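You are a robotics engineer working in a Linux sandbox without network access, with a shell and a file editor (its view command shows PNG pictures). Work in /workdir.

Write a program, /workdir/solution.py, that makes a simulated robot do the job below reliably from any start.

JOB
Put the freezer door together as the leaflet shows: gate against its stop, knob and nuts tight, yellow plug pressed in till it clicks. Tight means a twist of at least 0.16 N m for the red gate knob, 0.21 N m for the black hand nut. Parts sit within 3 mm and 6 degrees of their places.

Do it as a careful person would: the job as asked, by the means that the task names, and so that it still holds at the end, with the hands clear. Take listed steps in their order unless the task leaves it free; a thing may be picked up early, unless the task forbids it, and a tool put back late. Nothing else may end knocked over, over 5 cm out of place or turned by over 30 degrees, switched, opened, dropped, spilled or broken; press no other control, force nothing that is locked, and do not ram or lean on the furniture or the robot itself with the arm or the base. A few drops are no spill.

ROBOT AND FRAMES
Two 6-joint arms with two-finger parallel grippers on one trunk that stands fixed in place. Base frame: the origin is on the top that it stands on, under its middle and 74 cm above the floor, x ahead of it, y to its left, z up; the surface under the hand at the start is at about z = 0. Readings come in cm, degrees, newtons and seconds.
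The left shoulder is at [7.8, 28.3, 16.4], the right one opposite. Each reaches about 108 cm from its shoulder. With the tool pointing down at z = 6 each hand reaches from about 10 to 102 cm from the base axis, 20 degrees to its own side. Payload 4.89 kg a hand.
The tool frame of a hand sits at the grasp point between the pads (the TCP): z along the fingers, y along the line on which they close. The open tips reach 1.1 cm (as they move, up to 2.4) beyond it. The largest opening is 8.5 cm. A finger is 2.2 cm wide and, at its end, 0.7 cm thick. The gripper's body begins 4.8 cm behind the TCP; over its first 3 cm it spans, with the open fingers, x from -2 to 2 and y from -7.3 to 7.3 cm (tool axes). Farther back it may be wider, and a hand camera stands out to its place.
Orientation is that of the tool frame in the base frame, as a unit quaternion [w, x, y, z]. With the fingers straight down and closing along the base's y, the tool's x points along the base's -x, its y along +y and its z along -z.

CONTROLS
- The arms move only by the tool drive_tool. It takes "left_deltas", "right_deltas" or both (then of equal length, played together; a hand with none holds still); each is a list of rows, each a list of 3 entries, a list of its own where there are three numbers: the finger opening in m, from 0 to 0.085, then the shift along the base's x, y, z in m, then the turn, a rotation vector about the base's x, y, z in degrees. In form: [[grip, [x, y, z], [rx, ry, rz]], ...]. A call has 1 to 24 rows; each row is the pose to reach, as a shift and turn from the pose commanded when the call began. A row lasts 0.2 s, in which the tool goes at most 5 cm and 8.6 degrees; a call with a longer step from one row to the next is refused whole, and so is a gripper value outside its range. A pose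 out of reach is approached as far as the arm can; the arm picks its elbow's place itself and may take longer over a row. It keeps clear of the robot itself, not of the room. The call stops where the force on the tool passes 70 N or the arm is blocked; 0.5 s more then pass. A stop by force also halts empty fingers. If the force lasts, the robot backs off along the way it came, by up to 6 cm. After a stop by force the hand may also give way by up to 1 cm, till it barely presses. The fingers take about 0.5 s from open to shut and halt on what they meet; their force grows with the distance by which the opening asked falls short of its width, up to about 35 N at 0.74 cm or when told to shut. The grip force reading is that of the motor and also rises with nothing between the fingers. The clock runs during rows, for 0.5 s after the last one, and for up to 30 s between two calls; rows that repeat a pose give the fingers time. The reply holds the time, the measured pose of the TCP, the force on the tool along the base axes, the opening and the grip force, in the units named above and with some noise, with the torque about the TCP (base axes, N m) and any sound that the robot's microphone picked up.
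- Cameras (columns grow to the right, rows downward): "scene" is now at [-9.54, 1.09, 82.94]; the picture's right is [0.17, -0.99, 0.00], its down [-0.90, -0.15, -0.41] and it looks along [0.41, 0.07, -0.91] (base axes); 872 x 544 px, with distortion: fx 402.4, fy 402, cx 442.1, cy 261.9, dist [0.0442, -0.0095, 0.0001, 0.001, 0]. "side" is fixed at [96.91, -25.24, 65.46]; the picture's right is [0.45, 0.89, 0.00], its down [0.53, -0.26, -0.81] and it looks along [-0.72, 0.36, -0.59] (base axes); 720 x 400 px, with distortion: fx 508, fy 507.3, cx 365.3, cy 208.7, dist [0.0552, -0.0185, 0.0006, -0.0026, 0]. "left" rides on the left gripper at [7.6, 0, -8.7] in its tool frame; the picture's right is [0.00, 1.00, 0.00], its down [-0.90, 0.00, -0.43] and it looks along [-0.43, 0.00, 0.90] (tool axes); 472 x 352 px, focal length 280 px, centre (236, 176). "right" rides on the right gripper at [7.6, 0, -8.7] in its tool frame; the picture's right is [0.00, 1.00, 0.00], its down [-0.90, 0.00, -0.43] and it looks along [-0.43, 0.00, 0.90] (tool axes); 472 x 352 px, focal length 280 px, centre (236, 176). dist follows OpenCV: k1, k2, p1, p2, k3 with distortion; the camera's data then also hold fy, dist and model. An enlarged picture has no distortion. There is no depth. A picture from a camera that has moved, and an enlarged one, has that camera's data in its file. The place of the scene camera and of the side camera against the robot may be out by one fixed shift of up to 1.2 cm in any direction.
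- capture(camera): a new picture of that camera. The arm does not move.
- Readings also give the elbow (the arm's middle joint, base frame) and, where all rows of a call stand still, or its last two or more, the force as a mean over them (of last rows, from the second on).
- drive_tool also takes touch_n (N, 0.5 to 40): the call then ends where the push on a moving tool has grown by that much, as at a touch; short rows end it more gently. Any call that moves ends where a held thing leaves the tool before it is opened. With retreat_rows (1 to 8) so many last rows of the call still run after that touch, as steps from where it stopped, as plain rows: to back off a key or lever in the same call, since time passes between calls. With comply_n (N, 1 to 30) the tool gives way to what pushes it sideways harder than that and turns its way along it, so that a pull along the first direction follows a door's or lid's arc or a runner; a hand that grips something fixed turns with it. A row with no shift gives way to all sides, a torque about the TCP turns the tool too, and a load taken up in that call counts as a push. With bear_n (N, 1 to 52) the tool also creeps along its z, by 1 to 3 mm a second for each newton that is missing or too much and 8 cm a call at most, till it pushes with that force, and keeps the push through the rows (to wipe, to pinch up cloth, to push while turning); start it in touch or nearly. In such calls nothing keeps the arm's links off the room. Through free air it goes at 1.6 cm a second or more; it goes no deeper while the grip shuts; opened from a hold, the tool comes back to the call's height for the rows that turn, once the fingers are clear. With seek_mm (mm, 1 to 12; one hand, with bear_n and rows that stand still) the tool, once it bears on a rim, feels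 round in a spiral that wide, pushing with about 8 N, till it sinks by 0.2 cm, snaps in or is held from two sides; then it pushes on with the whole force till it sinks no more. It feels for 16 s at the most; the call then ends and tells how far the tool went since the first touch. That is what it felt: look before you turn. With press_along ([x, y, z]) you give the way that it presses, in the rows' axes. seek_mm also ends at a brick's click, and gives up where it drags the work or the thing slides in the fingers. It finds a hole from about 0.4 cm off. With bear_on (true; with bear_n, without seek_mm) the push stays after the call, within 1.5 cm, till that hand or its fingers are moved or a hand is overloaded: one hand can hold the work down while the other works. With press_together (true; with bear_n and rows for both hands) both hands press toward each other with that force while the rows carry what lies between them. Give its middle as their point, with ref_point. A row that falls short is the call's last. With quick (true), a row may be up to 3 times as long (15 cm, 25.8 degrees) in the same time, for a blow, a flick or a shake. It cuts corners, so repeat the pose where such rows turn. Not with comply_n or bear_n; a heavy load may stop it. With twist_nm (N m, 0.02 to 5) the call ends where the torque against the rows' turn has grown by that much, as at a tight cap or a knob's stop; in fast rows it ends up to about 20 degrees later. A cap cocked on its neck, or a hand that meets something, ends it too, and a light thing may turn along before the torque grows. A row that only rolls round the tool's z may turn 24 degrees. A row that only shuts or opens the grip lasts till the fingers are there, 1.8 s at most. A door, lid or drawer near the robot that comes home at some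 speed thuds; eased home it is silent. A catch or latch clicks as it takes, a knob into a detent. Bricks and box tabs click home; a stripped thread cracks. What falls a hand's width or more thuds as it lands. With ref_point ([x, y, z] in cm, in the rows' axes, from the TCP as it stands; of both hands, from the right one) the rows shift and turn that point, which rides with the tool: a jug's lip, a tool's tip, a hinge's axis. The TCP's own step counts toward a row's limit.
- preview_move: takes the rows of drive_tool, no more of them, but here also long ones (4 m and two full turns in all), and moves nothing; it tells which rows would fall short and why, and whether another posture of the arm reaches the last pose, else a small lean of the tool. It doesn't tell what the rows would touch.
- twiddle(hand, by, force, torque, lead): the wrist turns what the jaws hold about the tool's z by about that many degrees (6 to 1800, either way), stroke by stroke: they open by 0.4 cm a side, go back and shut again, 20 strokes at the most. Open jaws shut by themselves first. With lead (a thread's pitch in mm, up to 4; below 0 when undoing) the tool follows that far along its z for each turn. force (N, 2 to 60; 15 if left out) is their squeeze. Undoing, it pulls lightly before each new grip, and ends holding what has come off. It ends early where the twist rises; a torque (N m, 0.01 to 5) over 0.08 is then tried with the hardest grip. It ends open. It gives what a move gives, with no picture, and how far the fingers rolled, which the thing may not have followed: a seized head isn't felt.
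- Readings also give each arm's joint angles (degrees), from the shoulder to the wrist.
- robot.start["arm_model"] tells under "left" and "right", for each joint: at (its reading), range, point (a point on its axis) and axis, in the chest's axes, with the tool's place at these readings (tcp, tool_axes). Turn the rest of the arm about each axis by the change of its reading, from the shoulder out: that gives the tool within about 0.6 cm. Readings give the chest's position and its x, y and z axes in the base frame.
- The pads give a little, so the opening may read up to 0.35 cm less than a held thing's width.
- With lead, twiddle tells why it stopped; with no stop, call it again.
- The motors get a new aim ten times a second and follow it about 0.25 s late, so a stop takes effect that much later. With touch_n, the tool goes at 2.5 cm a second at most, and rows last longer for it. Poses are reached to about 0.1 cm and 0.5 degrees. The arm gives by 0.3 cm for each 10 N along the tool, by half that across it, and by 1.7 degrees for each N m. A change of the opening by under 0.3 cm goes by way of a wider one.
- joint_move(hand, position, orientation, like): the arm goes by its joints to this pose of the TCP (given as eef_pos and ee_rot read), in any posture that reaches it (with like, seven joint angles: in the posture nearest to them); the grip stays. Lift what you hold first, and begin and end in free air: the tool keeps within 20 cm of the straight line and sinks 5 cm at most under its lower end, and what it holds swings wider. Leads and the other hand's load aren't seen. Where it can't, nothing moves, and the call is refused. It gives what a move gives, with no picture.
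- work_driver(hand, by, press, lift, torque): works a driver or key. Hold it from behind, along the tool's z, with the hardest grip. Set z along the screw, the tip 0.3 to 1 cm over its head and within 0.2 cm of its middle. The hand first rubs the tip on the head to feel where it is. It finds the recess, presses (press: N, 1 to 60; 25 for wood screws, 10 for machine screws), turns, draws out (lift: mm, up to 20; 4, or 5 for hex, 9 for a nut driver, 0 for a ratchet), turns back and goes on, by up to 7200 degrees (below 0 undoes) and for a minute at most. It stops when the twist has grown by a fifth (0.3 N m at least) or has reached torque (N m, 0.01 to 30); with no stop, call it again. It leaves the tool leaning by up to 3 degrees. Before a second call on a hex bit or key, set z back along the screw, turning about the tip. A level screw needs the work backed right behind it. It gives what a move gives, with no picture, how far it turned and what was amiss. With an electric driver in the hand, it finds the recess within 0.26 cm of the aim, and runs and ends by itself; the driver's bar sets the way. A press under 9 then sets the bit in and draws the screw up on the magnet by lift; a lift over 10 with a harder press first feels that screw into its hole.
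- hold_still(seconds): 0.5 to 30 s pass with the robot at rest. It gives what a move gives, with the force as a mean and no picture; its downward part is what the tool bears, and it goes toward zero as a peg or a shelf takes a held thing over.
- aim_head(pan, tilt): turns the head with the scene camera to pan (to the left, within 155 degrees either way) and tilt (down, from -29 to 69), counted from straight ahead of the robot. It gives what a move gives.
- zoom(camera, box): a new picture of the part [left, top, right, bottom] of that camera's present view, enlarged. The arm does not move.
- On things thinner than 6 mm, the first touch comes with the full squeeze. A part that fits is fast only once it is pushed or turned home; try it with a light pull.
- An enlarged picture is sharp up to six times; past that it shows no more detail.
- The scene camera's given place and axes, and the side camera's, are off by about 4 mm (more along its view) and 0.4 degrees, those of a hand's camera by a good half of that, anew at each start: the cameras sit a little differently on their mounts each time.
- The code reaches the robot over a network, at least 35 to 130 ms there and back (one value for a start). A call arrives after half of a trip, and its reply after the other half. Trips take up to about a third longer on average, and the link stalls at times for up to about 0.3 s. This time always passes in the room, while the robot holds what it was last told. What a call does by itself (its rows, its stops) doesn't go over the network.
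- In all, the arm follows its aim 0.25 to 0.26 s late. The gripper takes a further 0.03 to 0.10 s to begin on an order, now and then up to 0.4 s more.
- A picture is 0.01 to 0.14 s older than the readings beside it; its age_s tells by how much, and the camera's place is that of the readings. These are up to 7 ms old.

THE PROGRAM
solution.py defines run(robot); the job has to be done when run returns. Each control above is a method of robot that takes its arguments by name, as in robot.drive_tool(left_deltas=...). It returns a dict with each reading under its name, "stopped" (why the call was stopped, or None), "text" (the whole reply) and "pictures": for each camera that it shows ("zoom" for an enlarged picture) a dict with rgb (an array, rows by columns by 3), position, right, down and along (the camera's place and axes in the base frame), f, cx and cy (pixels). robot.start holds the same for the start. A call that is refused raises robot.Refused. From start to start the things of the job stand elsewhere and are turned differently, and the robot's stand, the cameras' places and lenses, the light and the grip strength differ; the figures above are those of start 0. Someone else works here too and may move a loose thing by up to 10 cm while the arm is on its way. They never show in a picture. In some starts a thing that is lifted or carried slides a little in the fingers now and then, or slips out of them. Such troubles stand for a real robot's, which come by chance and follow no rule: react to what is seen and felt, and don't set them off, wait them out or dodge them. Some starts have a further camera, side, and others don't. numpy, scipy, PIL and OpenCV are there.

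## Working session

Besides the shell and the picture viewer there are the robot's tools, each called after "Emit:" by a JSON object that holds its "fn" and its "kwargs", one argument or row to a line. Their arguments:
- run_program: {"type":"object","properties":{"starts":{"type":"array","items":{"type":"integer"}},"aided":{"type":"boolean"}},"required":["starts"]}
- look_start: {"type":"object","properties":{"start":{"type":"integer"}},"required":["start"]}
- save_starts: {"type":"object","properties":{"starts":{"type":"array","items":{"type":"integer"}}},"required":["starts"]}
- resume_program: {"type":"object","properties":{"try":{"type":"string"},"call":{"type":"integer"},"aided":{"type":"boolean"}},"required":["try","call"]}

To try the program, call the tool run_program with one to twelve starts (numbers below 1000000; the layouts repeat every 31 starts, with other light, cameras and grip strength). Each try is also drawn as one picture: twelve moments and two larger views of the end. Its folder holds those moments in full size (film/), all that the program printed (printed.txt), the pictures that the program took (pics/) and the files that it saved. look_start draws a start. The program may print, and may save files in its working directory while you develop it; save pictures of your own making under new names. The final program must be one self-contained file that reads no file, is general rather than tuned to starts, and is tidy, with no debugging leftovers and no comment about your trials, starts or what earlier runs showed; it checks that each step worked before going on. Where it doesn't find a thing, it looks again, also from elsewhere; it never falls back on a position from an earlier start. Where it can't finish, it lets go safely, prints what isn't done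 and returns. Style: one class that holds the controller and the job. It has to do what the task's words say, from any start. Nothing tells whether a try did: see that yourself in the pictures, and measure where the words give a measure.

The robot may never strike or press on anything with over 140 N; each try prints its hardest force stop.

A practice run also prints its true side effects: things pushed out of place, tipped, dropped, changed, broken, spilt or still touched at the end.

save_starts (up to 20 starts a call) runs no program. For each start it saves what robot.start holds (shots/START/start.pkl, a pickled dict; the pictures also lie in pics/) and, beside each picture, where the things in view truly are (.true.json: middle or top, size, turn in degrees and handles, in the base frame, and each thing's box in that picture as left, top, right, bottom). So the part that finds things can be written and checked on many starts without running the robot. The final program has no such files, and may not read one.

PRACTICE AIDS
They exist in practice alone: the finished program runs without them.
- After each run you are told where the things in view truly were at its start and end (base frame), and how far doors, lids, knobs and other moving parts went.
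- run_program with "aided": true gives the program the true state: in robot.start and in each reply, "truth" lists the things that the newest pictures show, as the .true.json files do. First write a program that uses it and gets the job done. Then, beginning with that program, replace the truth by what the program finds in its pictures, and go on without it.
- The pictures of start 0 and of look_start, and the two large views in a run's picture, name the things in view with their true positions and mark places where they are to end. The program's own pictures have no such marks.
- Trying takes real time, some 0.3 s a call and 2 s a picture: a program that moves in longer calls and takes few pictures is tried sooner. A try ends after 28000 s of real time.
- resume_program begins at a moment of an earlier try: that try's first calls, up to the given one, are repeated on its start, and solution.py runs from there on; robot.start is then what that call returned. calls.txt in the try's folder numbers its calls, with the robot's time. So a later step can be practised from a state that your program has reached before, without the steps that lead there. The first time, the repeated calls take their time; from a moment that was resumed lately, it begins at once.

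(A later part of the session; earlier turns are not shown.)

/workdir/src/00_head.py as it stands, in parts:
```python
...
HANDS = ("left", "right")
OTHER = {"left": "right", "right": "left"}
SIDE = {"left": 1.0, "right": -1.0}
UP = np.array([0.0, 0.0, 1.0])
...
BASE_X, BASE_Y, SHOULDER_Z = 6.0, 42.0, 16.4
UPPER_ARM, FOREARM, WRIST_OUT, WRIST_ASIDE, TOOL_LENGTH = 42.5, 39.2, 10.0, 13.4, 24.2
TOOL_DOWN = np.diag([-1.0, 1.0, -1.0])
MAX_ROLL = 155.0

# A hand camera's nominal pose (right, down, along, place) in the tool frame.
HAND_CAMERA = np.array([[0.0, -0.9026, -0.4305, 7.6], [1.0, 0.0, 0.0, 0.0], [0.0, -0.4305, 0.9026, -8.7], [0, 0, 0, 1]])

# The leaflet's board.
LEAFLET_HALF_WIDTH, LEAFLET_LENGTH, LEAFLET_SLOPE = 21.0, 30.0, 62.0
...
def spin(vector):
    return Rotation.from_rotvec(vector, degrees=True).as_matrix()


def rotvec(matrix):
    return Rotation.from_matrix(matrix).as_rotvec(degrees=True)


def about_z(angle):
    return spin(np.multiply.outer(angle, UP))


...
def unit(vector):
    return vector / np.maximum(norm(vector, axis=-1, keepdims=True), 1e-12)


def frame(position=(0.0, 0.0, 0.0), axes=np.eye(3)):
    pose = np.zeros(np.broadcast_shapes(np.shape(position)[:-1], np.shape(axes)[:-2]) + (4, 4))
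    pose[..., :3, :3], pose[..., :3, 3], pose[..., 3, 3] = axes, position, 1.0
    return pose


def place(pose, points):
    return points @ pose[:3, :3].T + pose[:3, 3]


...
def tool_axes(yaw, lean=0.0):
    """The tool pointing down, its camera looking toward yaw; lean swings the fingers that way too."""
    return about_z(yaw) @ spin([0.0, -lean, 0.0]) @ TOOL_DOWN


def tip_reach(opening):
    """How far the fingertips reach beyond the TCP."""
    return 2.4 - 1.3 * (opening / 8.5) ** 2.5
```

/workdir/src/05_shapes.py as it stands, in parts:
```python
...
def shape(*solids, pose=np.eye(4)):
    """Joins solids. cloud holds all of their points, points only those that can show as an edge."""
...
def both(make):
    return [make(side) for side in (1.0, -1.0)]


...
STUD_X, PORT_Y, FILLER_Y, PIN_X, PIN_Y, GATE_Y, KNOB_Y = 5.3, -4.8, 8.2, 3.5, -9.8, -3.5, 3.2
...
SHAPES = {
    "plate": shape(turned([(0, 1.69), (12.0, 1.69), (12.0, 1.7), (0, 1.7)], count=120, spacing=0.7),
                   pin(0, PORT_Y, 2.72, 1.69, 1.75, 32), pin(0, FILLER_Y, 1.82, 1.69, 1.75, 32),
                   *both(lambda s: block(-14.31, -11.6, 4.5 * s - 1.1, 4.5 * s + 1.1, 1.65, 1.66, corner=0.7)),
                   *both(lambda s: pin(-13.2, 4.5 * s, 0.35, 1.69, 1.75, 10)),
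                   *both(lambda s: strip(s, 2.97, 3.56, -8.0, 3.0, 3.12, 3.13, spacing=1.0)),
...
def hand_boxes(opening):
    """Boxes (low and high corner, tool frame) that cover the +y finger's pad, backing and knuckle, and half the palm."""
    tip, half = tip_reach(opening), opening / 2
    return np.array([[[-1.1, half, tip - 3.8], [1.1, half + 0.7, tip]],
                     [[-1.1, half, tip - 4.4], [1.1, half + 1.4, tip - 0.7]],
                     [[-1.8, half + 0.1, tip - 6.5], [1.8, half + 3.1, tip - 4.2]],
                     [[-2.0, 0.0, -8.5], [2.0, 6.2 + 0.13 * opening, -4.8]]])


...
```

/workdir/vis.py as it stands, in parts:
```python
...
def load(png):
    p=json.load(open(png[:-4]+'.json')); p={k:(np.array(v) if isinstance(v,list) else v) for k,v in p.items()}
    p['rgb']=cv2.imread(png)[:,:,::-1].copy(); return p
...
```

View /workdir/start0/pics/000_scene.png

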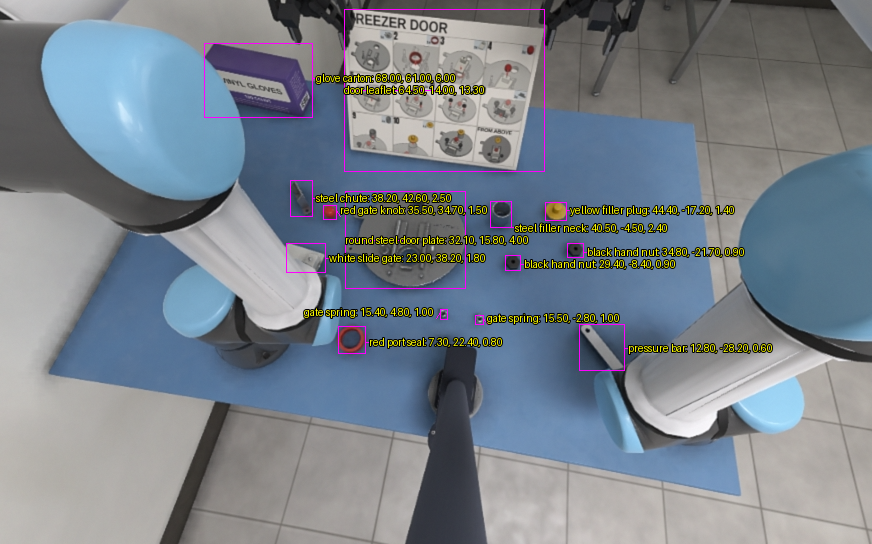

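```bash
cd /workdir && cat fit.py truth.py t_shapes.py t_wall.py mont.py && ls shots/3 shots/3/pics && cat shots/3/pics/*scene.true.json | head -c 2500; ls runs
```

```text
import numpy as np, cv2, pickle
from scipy.spatial.transform import Rotation as Rot
from scipy.optimize import least_squares
from scipy.ndimage import gaussian_filter1d
def Rz(a): return Rot.from_euler('z',a,degrees=True).as_matrix()
def cam(p,cal=np.zeros(6)):
    A=np.array([p['right'],p['down'],p['along']]); 
    return p['position']+A.T@cal[:3], Rot.from_rotvec(cal[3:6],degrees=True).as_matrix()@A
def proj(p,X,cal=np.zeros(6)):
    P,A=cam(p,cal); c=(np.atleast_2d(X)-P)@A.T
    return np.c_[p['cx']-.5+p['f']*c[:,0]/c[:,2],p['cy']-.5+p['f']*c[:,1]/c[:,2]]
def ray(p,uv,cal=np.zeros(6)):
    P,A=cam(p,cal); d=np.array([(uv[0]+.5-p['cx'])/p['f'],(uv[1]+.5-p['cy'])/p['f'],1])@A; return P,d/np.linalg.norm(d)
def circ(x,y,z,r,n=40,a0=0,a1=360):
    a=np.radians(a0+(a1-a0)*(np.arange(n)+.5)/n); return np.c_[x+r*np.cos(a),y+r*np.sin(a),np.full(n,z),-np.sin(a),np.cos(a),0*a]
def seg(a,b,n=10):
    a=np.array(a,float);b=np.array(b,float);t=(np.arange(n)+.5)/n; d=(b-a)/np.linalg.norm(b-a)
    return np.c_[a+t[:,None]*(b-a),np.tile(d,(n,1))]
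def place(M,pose):
    R=Rz(pose[2]); return np.c_[M[:,:3]@R.T+[pose[0],pose[1],0],M[:,3:]@R.T]
def edges(p,W,cal,rng,chroma=False):
    q=proj(p,W[:,:3],cal); t=proj(p,W[:,:3]+.01*W[:,3:],cal)-q; t/=np.linalg.norm(t,axis=1)[:,None]; n=np.c_[t[:,1],-t[:,0]]
    s=np.arange(-rng-2,rng+2.1,.5); 
    G=q[:,None,None]+s[None,:,None,None]*n[:,None,None]+np.array([-2,-1,0,1,2])[None,None,:,None]*t[:,None,None]
    G=G.astype(np.float32); im=p['rgb'].astype(np.float32)
    v=cv2.remap(im,G[...,0].reshape(len(q),-1),G[...,1].reshape(len(q),-1),cv2.INTER_LINEAR).reshape(len(q),len(s),5,3).mean(2)
    g=gaussian_filter1d(v,1.5,axis=1,order=1,mode='nearest')*2
    m=np.linalg.norm(g,axis=2)
    if chroma: m=np.abs(g[...,0]-g[...,2])+.5*m
    m2=m*np.exp(-.5*(s/rng)**2); k=np.clip(m2.argmax(1),1,len(s)-2); i=np.arange(len(q))
    a,b,c=m[i,k-1],m[i,k],m[i,k+1]; off=s[k]+.5*np.clip((a-c)/(2*(a-2*b+c)-1e-9),-1,1)
    H,Wd=im.shape[:2]; ok=(b>4)&(q[:,0]>4)&(q[:,0]<Wd-5)&(q[:,1]>4)&(q[:,1]<H-5)&(np.abs(off)<rng)
    return q+off[:,None]*n,n,ok
def draw(p,W,cal=np.zeros(6),sc=2,col=(0,255,255),im=None):
    if im is None: im=cv2.resize(p['rgb'][:,:,::-1],None,fx=sc,fy=sc,interpolation=cv2.INTER_CUBIC)
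    for u in proj(p,W[:,:3],cal):
        u=(u+.5)*sc-.5
        if np.abs(u).max()<5000: cv2.circle(im,(int(u[0]*16),int(u[1]*16)),14,col,-1,cv2.LINE_AA,4)
    return im
def ortho(p,pose,half,z,res,cal=np.zeros(6),c=(0,0),grid=1):
    u=np.arange(-half[0],half[0],res)+c[0]; v=(np.arange(-half[1],half[1],res)+c[1])[::-1]; U,V=np.meshgrid(u,v)
    X=np.c_[U.ravel(),V.ravel(),np.full(U.size,z)]@Rz(pose[2]).T+[pose[0],pose[1],0]
    q=proj(p,X,cal).astype(np.float32).reshape(*U.shape,2)
    im=cv2.remap(p['rgb'],q[...,0],q[...,1],cv2.INTER_CUBIC)[:,:,::-1].copy()
    if grid:
        for x in np.arange(np.ceil(u[0]/grid)*grid,u[-1],grid):
            for y in np.arange(np.ceil(v[-1]/grid)*grid,v[0],grid):
                cv2.circle(im,(int(round((x-u[0])/res)),int(round((v[0]-y)/res))),1,(0,0,255) if abs(x)%5<.01 or abs(y)%5<.01 else (0,255,255),-1)
    return im
def gn(res,x,sig,prior=None,it=4):
    x=np.array(x,float)
    for _ in range(it):
        r=res(x); J=np.array([(res(x+1e-4*e)-r)/1e-4 for e in np.eye(len(x))]).T
        w=1/(1+(r/sig)**2)**2; H=J.T@(J*w[:,None]); g=J.T@(w*r)
        if prior is not None: H=H+np.diag(prior[1]); g=g+prior[1]*(x-prior[0])
        x=x-np.linalg.solve(H+1e-6*np.eye(len(x)),g)
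    return x
def side(x,y,z0,z1,r,C,n=6):
    d=np.array([C[0]-x,C[1]-y]); D=np.linalg.norm(d); a=np.arctan2(d[1],d[0]); b=np.arccos(min(1,r/D))
    return np.vstack([seg([x+r*np.cos(a+s*b),y+r*np.sin(a+s*b),z0],[x+r*np.cos(a+s*b),y+r*np.sin(a+s*b),z1],n) for s in(1,-1)])
def bundle(L,model,G,fixed,cals,freecal,rngs,prior=.3,chroma=True):
    """G: dict with x,y,yaw + geometry"""
    keys=[k for k in G if k not in fixed]; x=np.r_[[G[k] for k in keys],cals['left'],cals['right']] if freecal else np.array([G[k] for k in keys],float)
    def un(x):
        g=dict(G); g.update(zip(keys,x)); return g,(dict(left=x[-12:-6],right=x[-6:]) if freecal else cals)
    def W(g,l):
        C=Rz(-g['yaw'])@(l['pic']['position']-[g['x'],g['y'],0]); return place(model(g,C),[g['x'],g['y'],g['yaw']])
    for rng in rngs:
        g,c=un(x); sc=[l['pic']['f']/np.linalg.norm(l['pic']['position']-[g['x'],g['y'],2])/10 for l in L]
        E=[edges(l['pic'],W(g,l),c[l['cam']],max(2,rng*s),chroma) for l,s in zip(L,sc)]
        def res(x,sep=False):
            g,c=un(x); r=[((proj(l['pic'],W(g,l)[:,:3],c[l['cam']])-e)*n).sum(1)[ok]/s for l,(e,n,ok),s in zip(L,E,sc)]
            return r if sep else np.concatenate(r)
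        x=gn(res,x,rng/2.5,(x.copy(),np.full(len(x),prior)),2)
    g,c=un(x); print({k:round(float(v),3) for k,v in g.items()},c if freecal else '','res mm',np.array([np.median(np.abs(r)) if len(r) else 0 for r in res(x,True)]).round(2))
    return g,c,W
_a=np.radians(25.5); N=np.array([[0,1,0],[-np.cos(_a),0,-np.sin(_a)],[-np.sin(_a),0,np.cos(_a)]])
def loadlog(f,fix=True,rot=np.zeros(3)):
    L=pickle.load(open(f,'rb'))
    for l in L:
        if fix and l['cam'] in l['poses']:
            p=l['pic']; t,R=l['poses'][l['cam']]; A=np.array([p['right'],p['down'],p['along']])@Rot.from_rotvec(rot,degrees=True).as_matrix()
            p['right'],p['down'],p['along']=A; p['position']=t+A.T@N@[7.6,0,-8.7]
    return L
def rect(x0,x1,y0,y1,z,n=8,cut=0):
    return np.vstack([seg([x0+cut,y0,z],[x1-cut,y0,z],n),seg([x1,y0+cut,z],[x1,y1-cut,z],n),seg([x1-cut,y1,z],[x0+cut,y1,z],n),seg([x0,y1-cut,z],[x0,y0+cut,z],n)])
def arc(x,y,z,r,C,near,n=20,span=80):
    a=np.degrees(np.arctan2(C[1]-y,C[0]-x))+(0 if near else 180); return circ(x,y,z,r,n,a-span,a+span)
import json,glob,pickle
def truth(s):
    T={}
    for f in sorted(glob.glob(f'/workdir/shots/{s}/pics/*.true.json')):
        for t in json.load(open(f))['things']:
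            T[(t['name'],tuple(t['centre']))]=t
    return list(T.values())
if __name__=='__main__':
  import collections
  sz=collections.defaultdict(set)
  for s in range(21):
    st=pickle.load(open(f'shots/{s}/start.pkl','rb'))
    print(s,list(st['pictures']),st['left_eef_pos'],st['right_eef_pos'],st['head pan, tilt'],st['chest position'],st['pictures']['scene']['position'], st['arm_model']['left']['point'][0],st['arm_model']['right']['point'][0])
    print('   ','; '.join(f"{t['name'].split()[-1]} {t['centre'][0]:.0f},{t['centre'][1]:.0f},{t['yaw']:.0f}" for t in sorted(truth(s),key=lambda t:t['name'])))
    for t in truth(s): sz[t['name']].add((tuple(t['size']),tuple(t['foot_top_z']),t['tilt']))
  for k in sz: print(k,sz[k])
import pickle,time
exec(open('src/00_head.py').read()+open('src/05_shapes.py').read())
import fit, mont
for k,b in SHAPES.items(): print(k,len(b.points),len(b.corners),b.middle.round(2),round(b.radius,2))
g,cal=pickle.load(open('cal1.pkl','rb'))
L=fit.loadlog('runs/005_start0/log.pkl',True,np.array([-.04,-.1,-.07]))
P=dict(plate=(32.156,14.613,-87.14),gate=(23.00,38.17,170.8),chute=(38.23,42.65,39.0),bar=(12.76,-28.18,-138.7),neck=(40.46,-4.46,0),plug=(44.42,-17.16,0),nut=(29.40,-8.43,-105.8),spring=(15.53,-2.75,0),knob=(35.5,34.75,0))
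ims=[];cnt={}
for l in L[::-1]:
    k=l['tag']
    if k not in P: continue
    cnt[k]=cnt.get(k,0)+1
    if cnt[k] not in ((1,3) if k not in('knob','chute') else (1,2,3)): continue
    T=frame([*P[k][:2],0],about_z(P[k][2])); C,A=fit.cam(l['pic'],cal[l['cam']]); t=time.time()
    e=outline(SHAPES[k],place(inv(T),C)); t=time.time()-t
    ims.append(fit.draw(l['pic'],place(T,SHAPES[k].points[e]),cal[l['cam']],sc=1)); print(k,len(e),'%.1f ms'%(t*1e3),end='; ')
mont.mont(ims,'/tmp/m.png',4)
import pickle
exec(open('src/00_head.py').read()+open('src/07_pictures.py').read())
W={}
for s in range(21):
    p=pickle.load(open(f'shots/{s}/start.pkl','rb'))['pictures']['scene']
    K=np.array([[p['f'],0,p['cx']-.5],[0,p['fy'],p['cy']-.5],[0,0,1]]); rgb=cv2.undistort(p['rgb'],K,np.array(p['dist']))
    pic=Record(pose=frame(p['position'],np.array([p['right'],p['down'],p['along']]).T),f=p['f'],centre=K[:2,2])
    X,Y=np.meshgrid(np.arange(-45,95.),np.arange(-100,100.),indexing='ij'); q=project(pic,np.stack([X,Y,0*X],2)).astype(np.float32)
    o=np.log(cv2.remap(rgb,q[...,0],q[...,1],cv2.INTER_LINEAR)+8.)
    mat=np.median(o[55:90,70:130].reshape(-1,3),0); d=o-mat; warm=d[...,0]-d[...,2]; g=d[...,1]-d[...,2]
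    m=((abs(warm)<.15)&(abs(g)<.07)).astype(np.uint8); m=cv2.morphologyEx(m,cv2.MORPH_OPEN,np.ones((3,3)))
    n,lab,st,_=cv2.connectedComponentsWithStats(m); k=1+st[1:,4].argmax(); m=lab==k
    print(s,np.exp(mat).round()-8,Y[m].min(),Y[m].max(),X[m].min(),X[m].max()); W[s]=(Y[m].min(),Y[m].max())
pickle.dump(W,open('walls.pkl','wb'))
import sys,cv2,numpy as np
def mont(files,out,cols=2,w=None):
    ims=[cv2.imread(f) if isinstance(f,str) else f for f in files]
    if w: ims=[cv2.resize(i,(w,int(i.shape[0]*w/i.shape[1])),interpolation=cv2.INTER_AREA if w<i.shape[1] else cv2.INTER_CUBIC) for i in ims]
    H=max(i.shape[0] for i in ims);W=max(i.shape[1] for i in ims)
    rows=(len(ims)+cols-1)//cols
    o=np.zeros((rows*H,cols*W,3),np.uint8)
    for k,i in enumerate(ims):
        o[k//cols*H:k//cols*H+i.shape[0],k%cols*W:k%cols*W+i.shape[1]]=i
    cv2.imwrite(out,o)
if __name__=='__main__':
    mont(sys.argv[4:],sys.argv[1],int(sys.argv[2]),int(sys.argv[3]))
shots/3:
pics
start.pkl

shots/3/pics:
000_left.json
000_left.png
000_left.true.json
000_right.json
000_right.png
000_right.true.json
000_scene.json
000_scene.png
000_scene.true.json
000_side.json
000_side.png
000_side.true.json
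{"time_s": 0.0, "things": [{"name": "round steel door plate", "centre": [29.6, -6.1, 4.0], "size": [26.2, 23.8, 8.0], "yaw": -95.0, "tilt": 0, "foot_top_z": [0.0, 8.0], "box": [415, 230, 527, 322]}, {"name": "red port seal", "centre": [26.2, 34.3, 0.8], "size": [5.3, 5.3, 1.6], "yaw": 86.0, "tilt": 0, "foot_top_z": [0.0, 1.6], "box": [291, 268, 316, 291]}, {"name": "white slide gate", "centre": [9.7, 26.7, 1.8], "size": [5.8, 9.2, 3.6], "yaw": 152.0, "tilt": 0, "foot_top_z": [0.0, 3.6], "box": [298, 328, 348, 372]}, {"name": "pressure bar", "centre": [16.3, -35.4, 0.6], "size": [13.2, 2.2, 1.2], "yaw": -102.0, "tilt": 0, "foot_top_z": [0.0, 1.2]}, {"name": "gate spring", "centre": [42.0, -25.8, 1.0], "size": [1.5, 1.4, 2.0], "yaw": -110.0, "tilt": 0, "foot_top_z": [0.0, 2.0], "box": [546, 228, 553, 236]}, {"name": "gate spring", "centre": [12.6, 0.8, 1.0], "size": [1.5, 1.4, 2.0], "yaw": -107.0, "tilt": 0, "foot_top_z": [0.0, 2.0], "box": [437, 336, 444, 345]}, {"name": "steel chute", "centre": [37.2, 24.5, 2.5], "size": [8.8, 1.8, 5.0], "yaw": 7.0, "tilt": 0, "foot_top_z": [0.0, 5.0], "box": [345, 224, 356, 258]}, {"name": "steel filler neck", "centre": [1.5, -27.6, 2.4], "size": [4.3, 4.3, 4.8], "yaw": -53.0, "tilt": 0, "foot_top_z": [0.0, 4.9], "box": [565, 388, 593, 413]}, {"name": "black hand nut", "centre": [23.2, -43.6, 0.9], "size": [3.2, 3.2, 1.8], "yaw": 121.0, "tilt": 0, "foot_top_z": [0.0, 1.8]}, {"name": "black hand nut", "centre": [29.6, -42.2, 0.9], "size": [3.2, 3.2, 1.8], "yaw": 95.0, "tilt": 0, "foot_top_z": [0.0, 1.8], "box": [616, 272, 631, 281]}, {"name": "red gate knob", "centre": [31.5, 18.8, 1.5], "size": [2.9, 2.9, 2.9], "yaw": -51.0, "tilt": 0, "foot_top_z": [0.0, 2.9], "box": [364, 255, 377, 268]}, {"name": "yellow filler plug", "centre": [38.5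, -36.2, 1.4], "size": [4.8, 4.8, 2.7], "yaw": -82.0, "tilt": 0, "foot_top_z": [0.0, 2.7], "box": [582, 238, 602, 255]}, {"name": "door leaflet", "centre": [57.7, -15.0, 13.3], "size": [42.0, 19.3, 26.5], "yaw": -93.0, "tilt": 0, "foot_top_z": [0.0, 26.5], "box": [426, 79, 623, 219]}]}001_start0
004_start0
005_start0
006_start0
007_start0
008_start0
009_start0
010_start0
011_start0
012_start0
013_start0
014_start0
015_start0
016_start0
017_start0
018_start0
019_start0
020_start0
021_start0
```

```bash
cd /workdir && mkdir -p old && cp -r src old/src1 && cp dev.py old/dev1.py && python3 - <<'E'
import re
s=open('src/00_head.py').read()
s=s.replace('''MAX_ROLL = 155.0
''','''MAX_ROLL = 155.0

# The arms keep this near to the bench's middle, since a wall may stand at either end, and travel above these heights.
HALF_BENCH, FREE_HEIGHT = 61.0, 9.5
''')
open('src/00_head.py','w').write(s)
s=open('src/05_shapes.py').read()
s=s.replace('''    """Boxes (low and high corner, tool frame) that cover the +y finger's pad, backing and knuckle, and half the palm."""''',
'''    """Boxes (low and high corner, tool frame) over the hand's +y half: pad, backing, knuckle, palm, wrist, camera."""''')
s=s.replace('''[[-2.0, 0.0, -8.5], [2.0, 6.2 + 0.13 * opening, -4.8]]])''','''[[-2.0, 0.0, -8.5], [2.0, 6.2 + 0.13 * opening, -4.8]],
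                     [[-6.3, 0.0, -24.0], [4.1, 6.5, -7.5]],
                     [[2.0, 0.0, -14.0], [9.6, 2.2, -7.3]]])


def hand_gap(tool, opening, points):
    """The least distance from these points to the hand."""
    local = place(inv(tool), points)
    local = np.c_[local[:, 0], np.abs(local[:, 1]), local[:, 2]][norm(local, axis=1) < 16.0]
    boxes = hand_boxes(opening)[:, :, None]
    beyond = np.maximum(boxes[:, 0] - local, local - boxes[:, 1])
    return (norm(np.maximum(beyond, 0.0), axis=2) + np.minimum(beyond.max(2), 0.0)).min(initial=9.0)''')
open('src/05_shapes.py','w').write(s)
E
cat > src/06_parts.py <<'E'

# ---------------------------------------------------------------------- parts

def holds(spots, yaws, width, tip, room=1.4):
    """Ways to grip an upright part: about which points, at which yaws, across what width, and the fingertips' height."""
    return [Record(spot=np.array(spot, float), yaw=yaw, width=width, opening=width + room, tip=tip)
            for spot, yaw in product(spots, yaws)]


def hold_pose(hold, lean=0.0):
    """The tool's pose in the part's frame."""
    axes, slant = tool_axes(hold.yaw, lean), np.radians(lean)
    height = hold.tip + tip_reach(hold.width) * np.cos(slant) + 1.1 * abs(np.sin(slant))
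    return frame(hold.spot - axes[:, 2] * (height - hold.spot[2]) / np.cos(slant), axes)


AROUND = np.arange(0.0, 360.0, 30.0)

# period: the turn after which a part looks the same (0 if round); turns: those that it may be seated with;
# holds: the grips that it is seated with; shifts: further grips, good only for moving it on the bench.
PARTS = {
    "plate": Record(colour="grey", period=360.0),
    "leaflet": Record(colour="white", period=360.0),
    "seal": Record(colour="red", period=0.0, turns=AROUND, shifts=holds([(0, 0, 1.0)], AROUND, 5.26, 0.4),
                   holds=[hold for yaw in AROUND
                          for hold in holds([about_z(yaw) @ [0, 2.18, 1.4]], [yaw, yaw + 180], 0.9, 0.92)]),
    "gate": Record(colour="white", period=360.0, turns=[0.0], holds=holds([(0, KNOB_Y, 1.8)], [90, 270], 3.2, 0.85),
                   shifts=holds([(0, KNOB_Y, 1.8)], [0, 180], 2.2, 0.85) + holds([(0, -2.5, 0.4)], [90, 270], 5.8, 0.15)),
    "knob": Record(colour="red", period=0.0, turns=AROUND, holds=holds([(0, 0, 1.45)], AROUND, 2.9, 0.45), shifts=[]),
    "bar": Record(colour="grey", period=180.0, turns=[0.0, 180.0], holds=holds([(0, 0, 0.8)], [0, 180], 2.2, 0.35),
                  shifts=holds([(-3.5, 0, 0.8), (3.5, 0, 0.8)], [0, 180], 2.2, 0.25)),
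    "spring": Record(colour="grey", period=0.0, turns=AROUND, holds=holds([(0, 0, 1.2)], AROUND, 1.44, 0.45), shifts=[]),
    "nut": Record(colour="black", period=60.0, turns=AROUND, holds=holds([(0, 0, 1.2)], AROUND, 3.15, 0.45), shifts=[]),
    "chute": Record(colour="grey", period=360.0, turns=[0.0], holds=holds([(0, -0.75, 3.6)], [0, 180], 0.3, 2.2),
                    shifts=holds([(0, -0.3, 3.2)], [90, 270], 4.8, 1.9)),
    "neck": Record(colour="grey", period=0.0, turns=AROUND, holds=holds([(0, 0, 3.0)], AROUND, 4.26, 1.6), shifts=[]),
    "plug": Record(colour="yellow", period=0.0, turns=AROUND, holds=holds([(0, 0, 2.0)], AROUND, 1.78, 1.3), shifts=[]),
}


def step(name, kind, seat, entry, release):
    """seat: where the part's bottom ends in the plate's frame; entry and release: its heights at first touch and when let go."""
    return Record(name=name, kind=kind, seat=frame(seat), entry=entry, release=release)


STEPS = [step("seal", "seal", (0, PORT_Y, 1.0), 1.7, 1.0),
         step("gate", "gate", (0, GATE_Y, 2.6), 3.13, 2.6),
         step("knob", "knob", (0, GATE_Y + KNOB_Y, 5.2), 6.2, 5.82),
         step("bar", "bar", (0, PORT_Y, 3.24), 8.0, 3.9),
         step("first spring", "spring", (STUD_X, PORT_Y, 4.43), 8.0, 4.43),
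         step("second spring", "spring", (-STUD_X, PORT_Y, 4.43), 8.0, 4.43),
         step("first nut", "nut", (STUD_X, PORT_Y, 6.4), 8.0, 7.17),
         step("second nut", "nut", (-STUD_X, PORT_Y, 6.4), 8.0, 7.17),
         step("chute", "chute", (0, PIN_Y, 1.7), 3.1, 1.7),
         step("neck", "neck", (0, FILLER_Y, 1.05), 1.7, 1.05),
         step("plug", "plug", (0, FILLER_Y, 5.21), 5.88, 5.21)]

E
cat > src/10_motion.py <<'E'

class DoorAssembler:
    """The controller for both arms, and the job. A step that goes wrong raises RuntimeError and is tried again."""

    def __init__(self, robot):
        self.robot = robot
        self.state = robot.start
        self.opening = {hand: 8.5 for hand in HANDS}
        self.mounts = {}
        self.leaflet = None
        self.plate = None
        self.loose = []
        self.fitted = []
        self.load = None

    # ------------------------------------------------------------------ readings and moves

    def call(self, control, **arguments):
        try:
            reply = getattr(self.robot, control)(**arguments)
        except self.robot.Refused as refusal:
            raise RuntimeError(f"{control} was refused: {refusal}") from refusal
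        if "left_eef_pos" in reply:
            self.state = reply
        return reply

    def pose(self, hand):
        w, x, y, z = self.state[hand + "_ee_rot"]
        return frame(self.state[hand + "_eef_pos"], Rotation.from_quat([x, y, z, w]).as_matrix())

    def width(self, hand):
        return self.state[hand + "_gripper_width"]

    def force(self, hand):
        return np.array(self.state[hand + "_force"])

    def rows(self, hand, poses):
        here, rows, last = self.pose(hand), [], np.zeros(3)
        for pose in poses:
            turn = rotvec(pose[:3, :3] @ here[:3, :3].T)
            if norm(turn - last) > 180.0:
                turn = turn - 360.0 * unit(turn)
            rows.append([self.opening[hand] / 100, ((pose - here)[:3, 3] / 100).tolist(), turn.tolist()])
            last = turn
        return rows

    def follow(self, hand, poses, hold=0, **options):
        """Drives through the poses, and tells why the tool stopped early if it did."""
        for first in range(0, len(poses), 20):
            rows = self.rows(hand, poses[first:first + 20])
            if first + 20 >= len(poses):
                rows += rows[-1:] * hold
            stopped = self.call("drive_tool", **{hand + "_deltas": rows}, **options)["stopped"]
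            if stopped:
                return stopped
        return None

    def move(self, hand, pose, stride=4.0, hold=0, **options):
        """Moves the tool in a straight line."""
        here = self.pose(hand)
        way, turn = (pose - here)[:3, 3], rotvec(pose[:3, :3] @ here[:3, :3].T)
        count = int(np.ceil(max(norm(way) / stride, norm(turn) / 7.5, 1.0)))
        share = np.linspace(0, 1, count + 1)[1:, None]
        return self.follow(hand, frame(here[:3, 3] + share * way, spin(share * turn) @ here[:3, :3]), hold, **options)

    def shift(self, hand, offset, **options):
        return self.move(hand, frame(offset) @ self.pose(hand), **options)

    def stay(self, hand, rows=3, **options):
        row = [self.opening[hand] / 100, [0.0, 0.0, 0.0], [0.0, 0.0, 0.0]]
        return self.call("drive_tool", **{hand + "_deltas": [row] * rows}, **options)

    def grip(self, hand, opening):
        self.opening[hand] = float(np.clip(opening, 0.0, 8.5))
        self.stay(hand, 2)

    def in_reach(self, hand, poses):
        """Asks the robot whether it can take the tool through these poses."""
        keep = np.unique(np.linspace(len(poses) - 1, 0, min(len(poses), 20)).round().astype(int))
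        try:
            reply = self.call("preview_move", **{hand + "_deltas": self.rows(hand, poses[keep])})
        except RuntimeError:
            return False
        return "fall short" not in reply["text"]

    def present(self, hand):
        return postures_of(hand, self.pose(hand)[None])[0]

    def drive(self, hand, posture):
        """Takes the arm to a posture through free air."""
        for route in islice(self.routes(hand, self.present(hand), posture), 8):
            poses = tool_poses(hand, route)
            if self.in_reach(hand, poses):
                if self.follow(hand, poses, hold=1):
                    raise RuntimeError(f"the {hand} arm was stopped on its way")
                return
        raise RuntimeError(f"the {hand} arm has no clear way")

    def park(self, hand):
        """Stands an arm upright, out of the way."""
        rests = self.rests(hand)
        rests = rests[self.clearance(hand, rests, self.present(OTHER[hand])) > 0.0]
        if len(rests) and np.abs(rests[0] - self.present(hand)).max() > 3.0:
            self.drive(hand, rests[0])

    def travel(self, hand, pose, onward=()):
        """Takes the tool to a pose, after the other arm has made way for it and for the poses that are to follow."""
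        postures = postures_of(hand, np.array([pose, *onward]))
        rest = self.making_way(hand, postures)
        if rest is None:
            raise RuntimeError(f"the {hand} arm has no room there")
        if np.abs(rest - self.present(OTHER[hand])).max() > 0.1:
            if self.clearance(hand, self.present(hand), rest)[0] < 0.0 and self.load is None:
                self.park(hand)
            self.drive(OTHER[hand], rest)
        self.drive(hand, postures[0])
E
cat > src/04_arms.py <<'E'
# ---------------------------------------------------------------------- arms

def postures_of(hand, poses):
    """Tool poses as rows of (heading, wrist reach, wrist height, roll, lean x, lean y) about the arm's base."""
    wrist = poses[:, :3, 3] - TOOL_LENGTH * poses[:, :3, 2] - [BASE_X, BASE_Y * SIDE[hand], 0.0]
    radius = np.maximum(norm(wrist[:, :2], axis=1), WRIST_ASIDE + 1e-6)
    heading = np.degrees(np.arctan2(wrist[:, 1], wrist[:, 0]) + SIDE[hand] * np.arcsin(WRIST_ASIDE / radius))
    local = about_z(-heading) @ poses[:, :3, :3]
    normal = np.cross(-UP, local[:, :, 2])
    lean = unit(normal) * np.degrees(np.arctan2(norm(normal, axis=1), -local[:, 2, 2]))[:, None]
    upright = spin(-lean) @ local
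    roll = np.degrees(np.arctan2(-upright[:, 1, 0], -upright[:, 0, 0]))
    return np.c_[heading, np.sqrt(radius ** 2 - WRIST_ASIDE ** 2), wrist[:, 2], roll, lean[:, :2]]


def tool_poses(hand, postures):
    heading = about_z(postures[:, 0])
    axes = heading @ spin(np.c_[postures[:, 4:6], np.zeros(len(postures))]) @ about_z(postures[:, 3]) @ TOOL_DOWN
    wrist = (postures[:, 1:2] * heading[:, :, 0] - WRIST_ASIDE * SIDE[hand] * heading[:, :, 1]
             + postures[:, 2:3] * UP + [BASE_X, BASE_Y * SIDE[hand], 0.0])
    return frame(wrist + TOOL_LENGTH * axes[:, :, 2], axes)


def between(hand, first, last):
    """The postures from first to last, in steps that one row of a move can take."""
    poses = tool_poses(hand, first + np.linspace(0, 1, 9)[:, None] * (last - first))
    way = norm(np.diff(poses[:, :3, 3], axis=0), axis=1).max()
    turn = norm(rotvec(poses[1:, :3, :3] @ poses[:-1, :3, :3].transpose(0, 2, 1)), axis=1).max()
    count = int(np.ceil(max(8 * way / 4.4, 8 * turn / 7.8, abs(last[0] - first[0]) / 7.0, 1.0)))
    return first + np.linspace(0, 1, count + 1)[1:, None] * (last - first)


def chain(start, end, radius, count):
    centres = start[:, None] + np.linspace(0, 1, count)[:, None] * (end - start)[:, None]
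    return np.concatenate([centres, np.full(centres.shape[:2] + (1,), radius)], 2).astype(np.float32)


def arm_spheres(hand, postures, opening=5.0, overhang=(0.0, 0.0)):
    """Spheres (x, y, z, r) that cover the arm, by section, and which of the postures are in reach."""
    x, y, z, tcp = np.moveaxis(tool_poses(hand, postures)[:, :3], 2, 0)
    heading = about_z(postures[:, 0])
    ahead, aside = heading[:, :, 0], SIDE[hand] * heading[:, :, 1]
    foot = np.tile([BASE_X, BASE_Y * SIDE[hand], 0.0], (len(postures), 1))
    shoulder = foot + SHOULDER_Z * UP
    wrist3 = tcp - TOOL_LENGTH * z
    out = unit(SIDE[hand] * np.cross(z, aside))
    wrist2 = wrist3 - WRIST_OUT * out
    wrist1 = wrist2 + 12.7 * aside
    forward, rise = ((wrist1 - shoulder) * ahead).sum(1), wrist1[:, 2] - SHOULDER_Z
    span = np.hypot(forward, rise)
    bend = (UPPER_ARM ** 2 + span ** 2 - FOREARM ** 2) / (2 * UPPER_ARM * span)
    pitch = np.arctan2(rise, forward) + np.arccos(np.clip(bend, -1, 1))
    elbow = shoulder + UPPER_ARM * (np.cos(pitch)[:, None] * ahead + np.sin(pitch)[:, None] * UP)
    reachable = ((span > 13.0) & (span < 81.0) & (postures[:, 1] > 8.0) & (np.abs(postures[:, 3]) <= MAX_ROLL)
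                 & (np.abs(postures[:, 0]) < 165.0))
    tip, half = tcp + tip_reach(opening) * z, opening / 2
    sections = {
        "trunk": [chain(foot, foot, 7.5, 1), chain(foot + 6 * UP, shoulder + 2 * UP, 6.0, 4),
                  chain(shoulder - 5 * aside, shoulder - 15.8 * aside, 6.0, 3),
                  chain(shoulder - 13.8 * aside, elbow - 13.8 * aside, 5.1, 11)],
        "forearm": [chain(elbow - 14.7 * aside, elbow - 2.7 * aside, 5.6, 4), chain(elbow - 0.7 * aside, wrist1, 4.0, 11)],
        "wrist": [chain(wrist1 + 2 * aside, wrist2, 4.1, 5), chain(wrist2 - out, wrist3 + out, 4.1, 4)],
        "hand": [chain(wrist3 - 2 * z, tcp - 8.5 * z, 4.1, 6), chain(tcp - 4.5 * x - 11 * z, tcp - 4.5 * x - 8 * z, 1.8, 2),
                 chain(tcp + 7.6 * x - 9.3 * z, tcp + 4.5 * x - 12 * z, 2.0, 2),
                 *both(lambda s: chain(tcp + s * (5.2 + 0.1 * opening) * y - 9.5 * z,
                                       tip + s * (half + 1.7) * y - 5.6 * z, 1.6, 3))],
        "fingers": both(lambda s: chain(tip + s * (half + 0.5) * y - 3.5 * z, tip + s * (half + 0.3) * y - 1.1 * z, 1.1, 3)),
        "load": [chain(tip + overhang[0] * x, tip + overhang[1] * x, 1.0, 4)],
    }
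    return {name: np.concatenate(parts, 1) for name, parts in sections.items()}, reachable


def joined(sections, names=("trunk", "forearm", "wrist", "hand", "fingers", "load")):
    return np.concatenate([sections[name] for name in names], 1)


def mast_spheres(pan):
    """Spheres that cover the head, its mast and the bracket that pans with it."""
    ahead = about_z(pan)[:, 0]
    spheres = [np.r_[2.5 * UP, 5.4], np.r_[-9.0 * ahead + 83.0 * UP, 8.0]]
    spheres += [np.r_[along * ahead + 10.5 * UP, 2.7] for along in np.linspace(-11.0, 5.0, 6)]
    spheres += [np.r_[-12.0 * t * ahead + (10.0 + 68.0 * t) * UP, 2.2] for t in np.linspace(0.05, 1.0, 18)]
    return np.array([spheres], np.float32)


def gap(first, second):
    """The least gap, for each posture, between two sets of spheres."""
    one, two = first[..., :3], second[..., :3]
    square = (one * one).sum(2)[:, :, None] + (two * two).sum(2)[:, None] - 2 * one @ two.transpose(0, 2, 1)
    return (np.sqrt(np.maximum(square, 0.0)) - first[:, :, None, 3] - second[:, None, :, 3]).min((1, 2))


E
cat > src/20_plan.py <<'E'

    # ------------------------------------------------------------------ room for the arms

    def room_gap(self, spheres):
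        """The least gap to the bench's ends and to the leaflet with its stand."""
        centres, radius = spheres[..., :3], spheres[..., 3]
        board = place(inv(self.leaflet @ frame(axes=spin([0.0, -LEAFLET_SLOPE, 0.0]))), centres)
        beyond = np.stack([board[..., 0] - LEAFLET_LENGTH, np.abs(board[..., 1]) - LEAFLET_HALF_WIDTH, board[..., 2]], -1)
        return (np.minimum(HALF_BENCH - np.abs(centres[..., 1]), norm(np.maximum(beyond, 0.0), axis=-1)) - radius).min(1)

    def spheres(self, hand, postures):
        overhang = (0.0, 0.0)
        if self.load is not None and self.load.hand == hand:
            along = place(self.load.grip, SHAPES[self.load.kind].cloud)[:, 0]
            overhang = (along.min(), along.max())
        return arm_spheres(hand, np.atleast_2d(postures), overhang=overhang)

    def clearance(self, hand, postures, other=None, floor=-9.0):
        """For each posture, the room left beyond the margins; below zero it can't be taken.

        other is the other arm's posture, and floor the height that the hand must keep.
        """
        arm, reachable = self.spheres(hand, postures)
        whole, tool = joined(arm), joined(arm, ("hand", "fingers"))
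        gaps = [gap(tool, arm["trunk"]) - 3.0, gap(arm["wrist"], arm["trunk"]) - 4.0, gap(arm["load"], arm["trunk"]) - 0.5,
                gap(tool[:, 6:], arm["forearm"]) - 3.0, gap(whole, mast_spheres(self.state["head pan, tilt"][0])) - 0.8,
                self.room_gap(whole[:, 5:]) - 1.0, (arm["hand"][..., 2] - arm["hand"][..., 3]).min(1) - 2.0,
                (tool[..., 2] - tool[..., 3]).min(1) - floor]
        if other is not None:
            gaps.append(gap(whole, joined(self.spheres(OTHER[hand], other)[0])) - 2.4)
        return np.where(reachable, np.min(gaps, 0), -99.0)

    def routes(self, hand, first, last):
        """Yields clear ways from one posture to another: straight if it can be, else by way of others."""
        other = self.present(OTHER[hand])
        floor = FREE_HEIGHT + (self.load.hold.tip if self.load is not None else 0.0)
        least = np.minimum(self.clearance(hand, [first, last], other, floor) - 0.05, 0.0)

        def leg(start, end, needed):
            steps = between(hand, start, end)
            return steps if self.clearance(hand, steps, other, floor).min() >= needed else None

        straight = leg(first, last, least.min())
        if straight is not None:
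            yield straight
        random = np.random.default_rng(0)
        heads, tails = [], []
        for attempt in range(240):
            anchor = (first + random.random() * (last - first), first, last)[attempt % 3]
            via = anchor + random.normal(size=6) * [16, 12, 10, 20, 0, 0] * (0.5 + attempt / 120) + [0, 3, 5, 0, 0, 0]
            if self.clearance(hand, via, other, floor)[0] < 0.5:
                continue
            head, tail = leg(first, via, least[0]), leg(via, last, least[1])
            if head is not None and tail is not None:
                yield np.vstack([head, tail])
            elif head is not None or tail is not None:
                (heads if tail is None else tails).append(head if tail is None else np.vstack([via, tail]))
                for head, tail in product(heads[-1:], tails[-6:]) if tail is None else product(heads[-6:], tails[-1:]):
                    middle = leg(head[-1], tail[0], 0.0)
                    if middle is not None:
                        yield np.vstack([head, middle, tail[1:]])

    def rests(self, hand):
        """Postures in which an idle arm stands upright, the most usual first."""
        options = np.array([[-SIDE[hand] * inward, reach, height, 0.0, 0.0, 0.0]
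                            for inward in (60, 45, 75, 30, 90, 15, 105, 0, 120, -20, 140, -45, 160, -70, -95, -120, -145)
                            for reach, height in ((28, 92), (38, 84), (45, 62), (16, 96))], float)
        return options[self.clearance(hand, options) > 0.5]

    def making_way(self, hand, postures):
        """A posture of the other arm, the present one if it will do, that leaves room for all of these postures."""
        if self.clearance(hand, postures).min() < 0.0:
            return None
        options = np.vstack([self.present(OTHER[hand]), self.rests(OTHER[hand])])
        working = joined(self.spheres(hand, postures)[0]).reshape(1, -1, 4)
        room = gap(joined(self.spheres(OTHER[hand], options)[0]), working) - 2.4
        return options[np.argmax(np.minimum(room, 4.0))] if room.max() > 0.0 else None
E
cat feas.py | head -40
```

```text
import time,pickle,sys
exec(open('src/00_head.py').read()+'class J:\n'+open('src/20_plan.py').read())
from truth import truth
j=J()
for s in range(21):
    T=truth(s); j.head_pan=pickle.load(open(f'shots/{s}/start.pkl','rb'))['head pan, tilt'][0]; j.walls=(-57,57) if len(sys.argv)<2 else (-61,61)
    lf=[t for t in T if 'leaf' in t['name']]
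    if lf: a=lf[0]['yaw']+90; j.leaflet=np.r_[np.array(lf[0]['centre'][:2])-9.65*about_z(a)[:2,0],a]
    else: j.leaflet=np.array([-8,14,172.])
    rests={h:j.rests(h) for h in HANDS}; out=[]
    t0=time.time()
    for t in T:
        k=t['name'].split()[-1]
        if k in('leaflet','carton','plate'): continue
        c=np.array([*t['centre'][:2],0.]); yaws=np.arange(0,360,30.); g=dict(seal=2.6,gate=4.5,bar=4,chute=6.5,knob=4.5,spring=3,nut=4.6,neck=6,plug=3.5)[k]; zt=dict(seal=.8,gate=.9,bar=.4,chute=2,knob=.8,spring=.6,nut=.4,neck=2.5,plug=1.2)[k]
        if k in('gate','chute'): yaws=t['yaw']+np.arange(4)*90
        if k=='bar': yaws=t['yaw']+np.arange(2)*180
        if k=='gate': c=c+about_z(t['yaw'])@[0,3.2,0]
        best={}
        for lean in (0,15,30,42):
          for h in HANDS:
            P=[]
            for y in yaws:
              for l in {lean,-lean}:
                R=tool_axes(y,l); p=c+UP*(zt+1.1*abs(np.sin(np.radians(l))))-R[:,2]*tip_reach(g)
                if k=='seal': p=p+R[:,1]*2.2
                P+=[j.posture(h,p,R),j.posture(h,p-R[:,2]*8,R),j.posture(h,p+UP*10,R)]
            for i,r in enumerate(rests[OTHER[h]]):
                cl=j.clearance(h,np.array(P),g,r).reshape(-1,3).min(1).max()
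                if cl>0: best[h[0]]=(lean,i,round(float(cl),1)); break
          if best: break
        if not best or list(best.values())[0][0]>0 or min(v[1] for v in best.values())>0: out.append(f"{k}({c[0]:.0f},{c[1]:.0f}):{best}")
    print(s,[len(r) for r in rests.values()],[r[0,:3] for r in rests.values()],*out,'%.1f'%(time.time()-t0))
```

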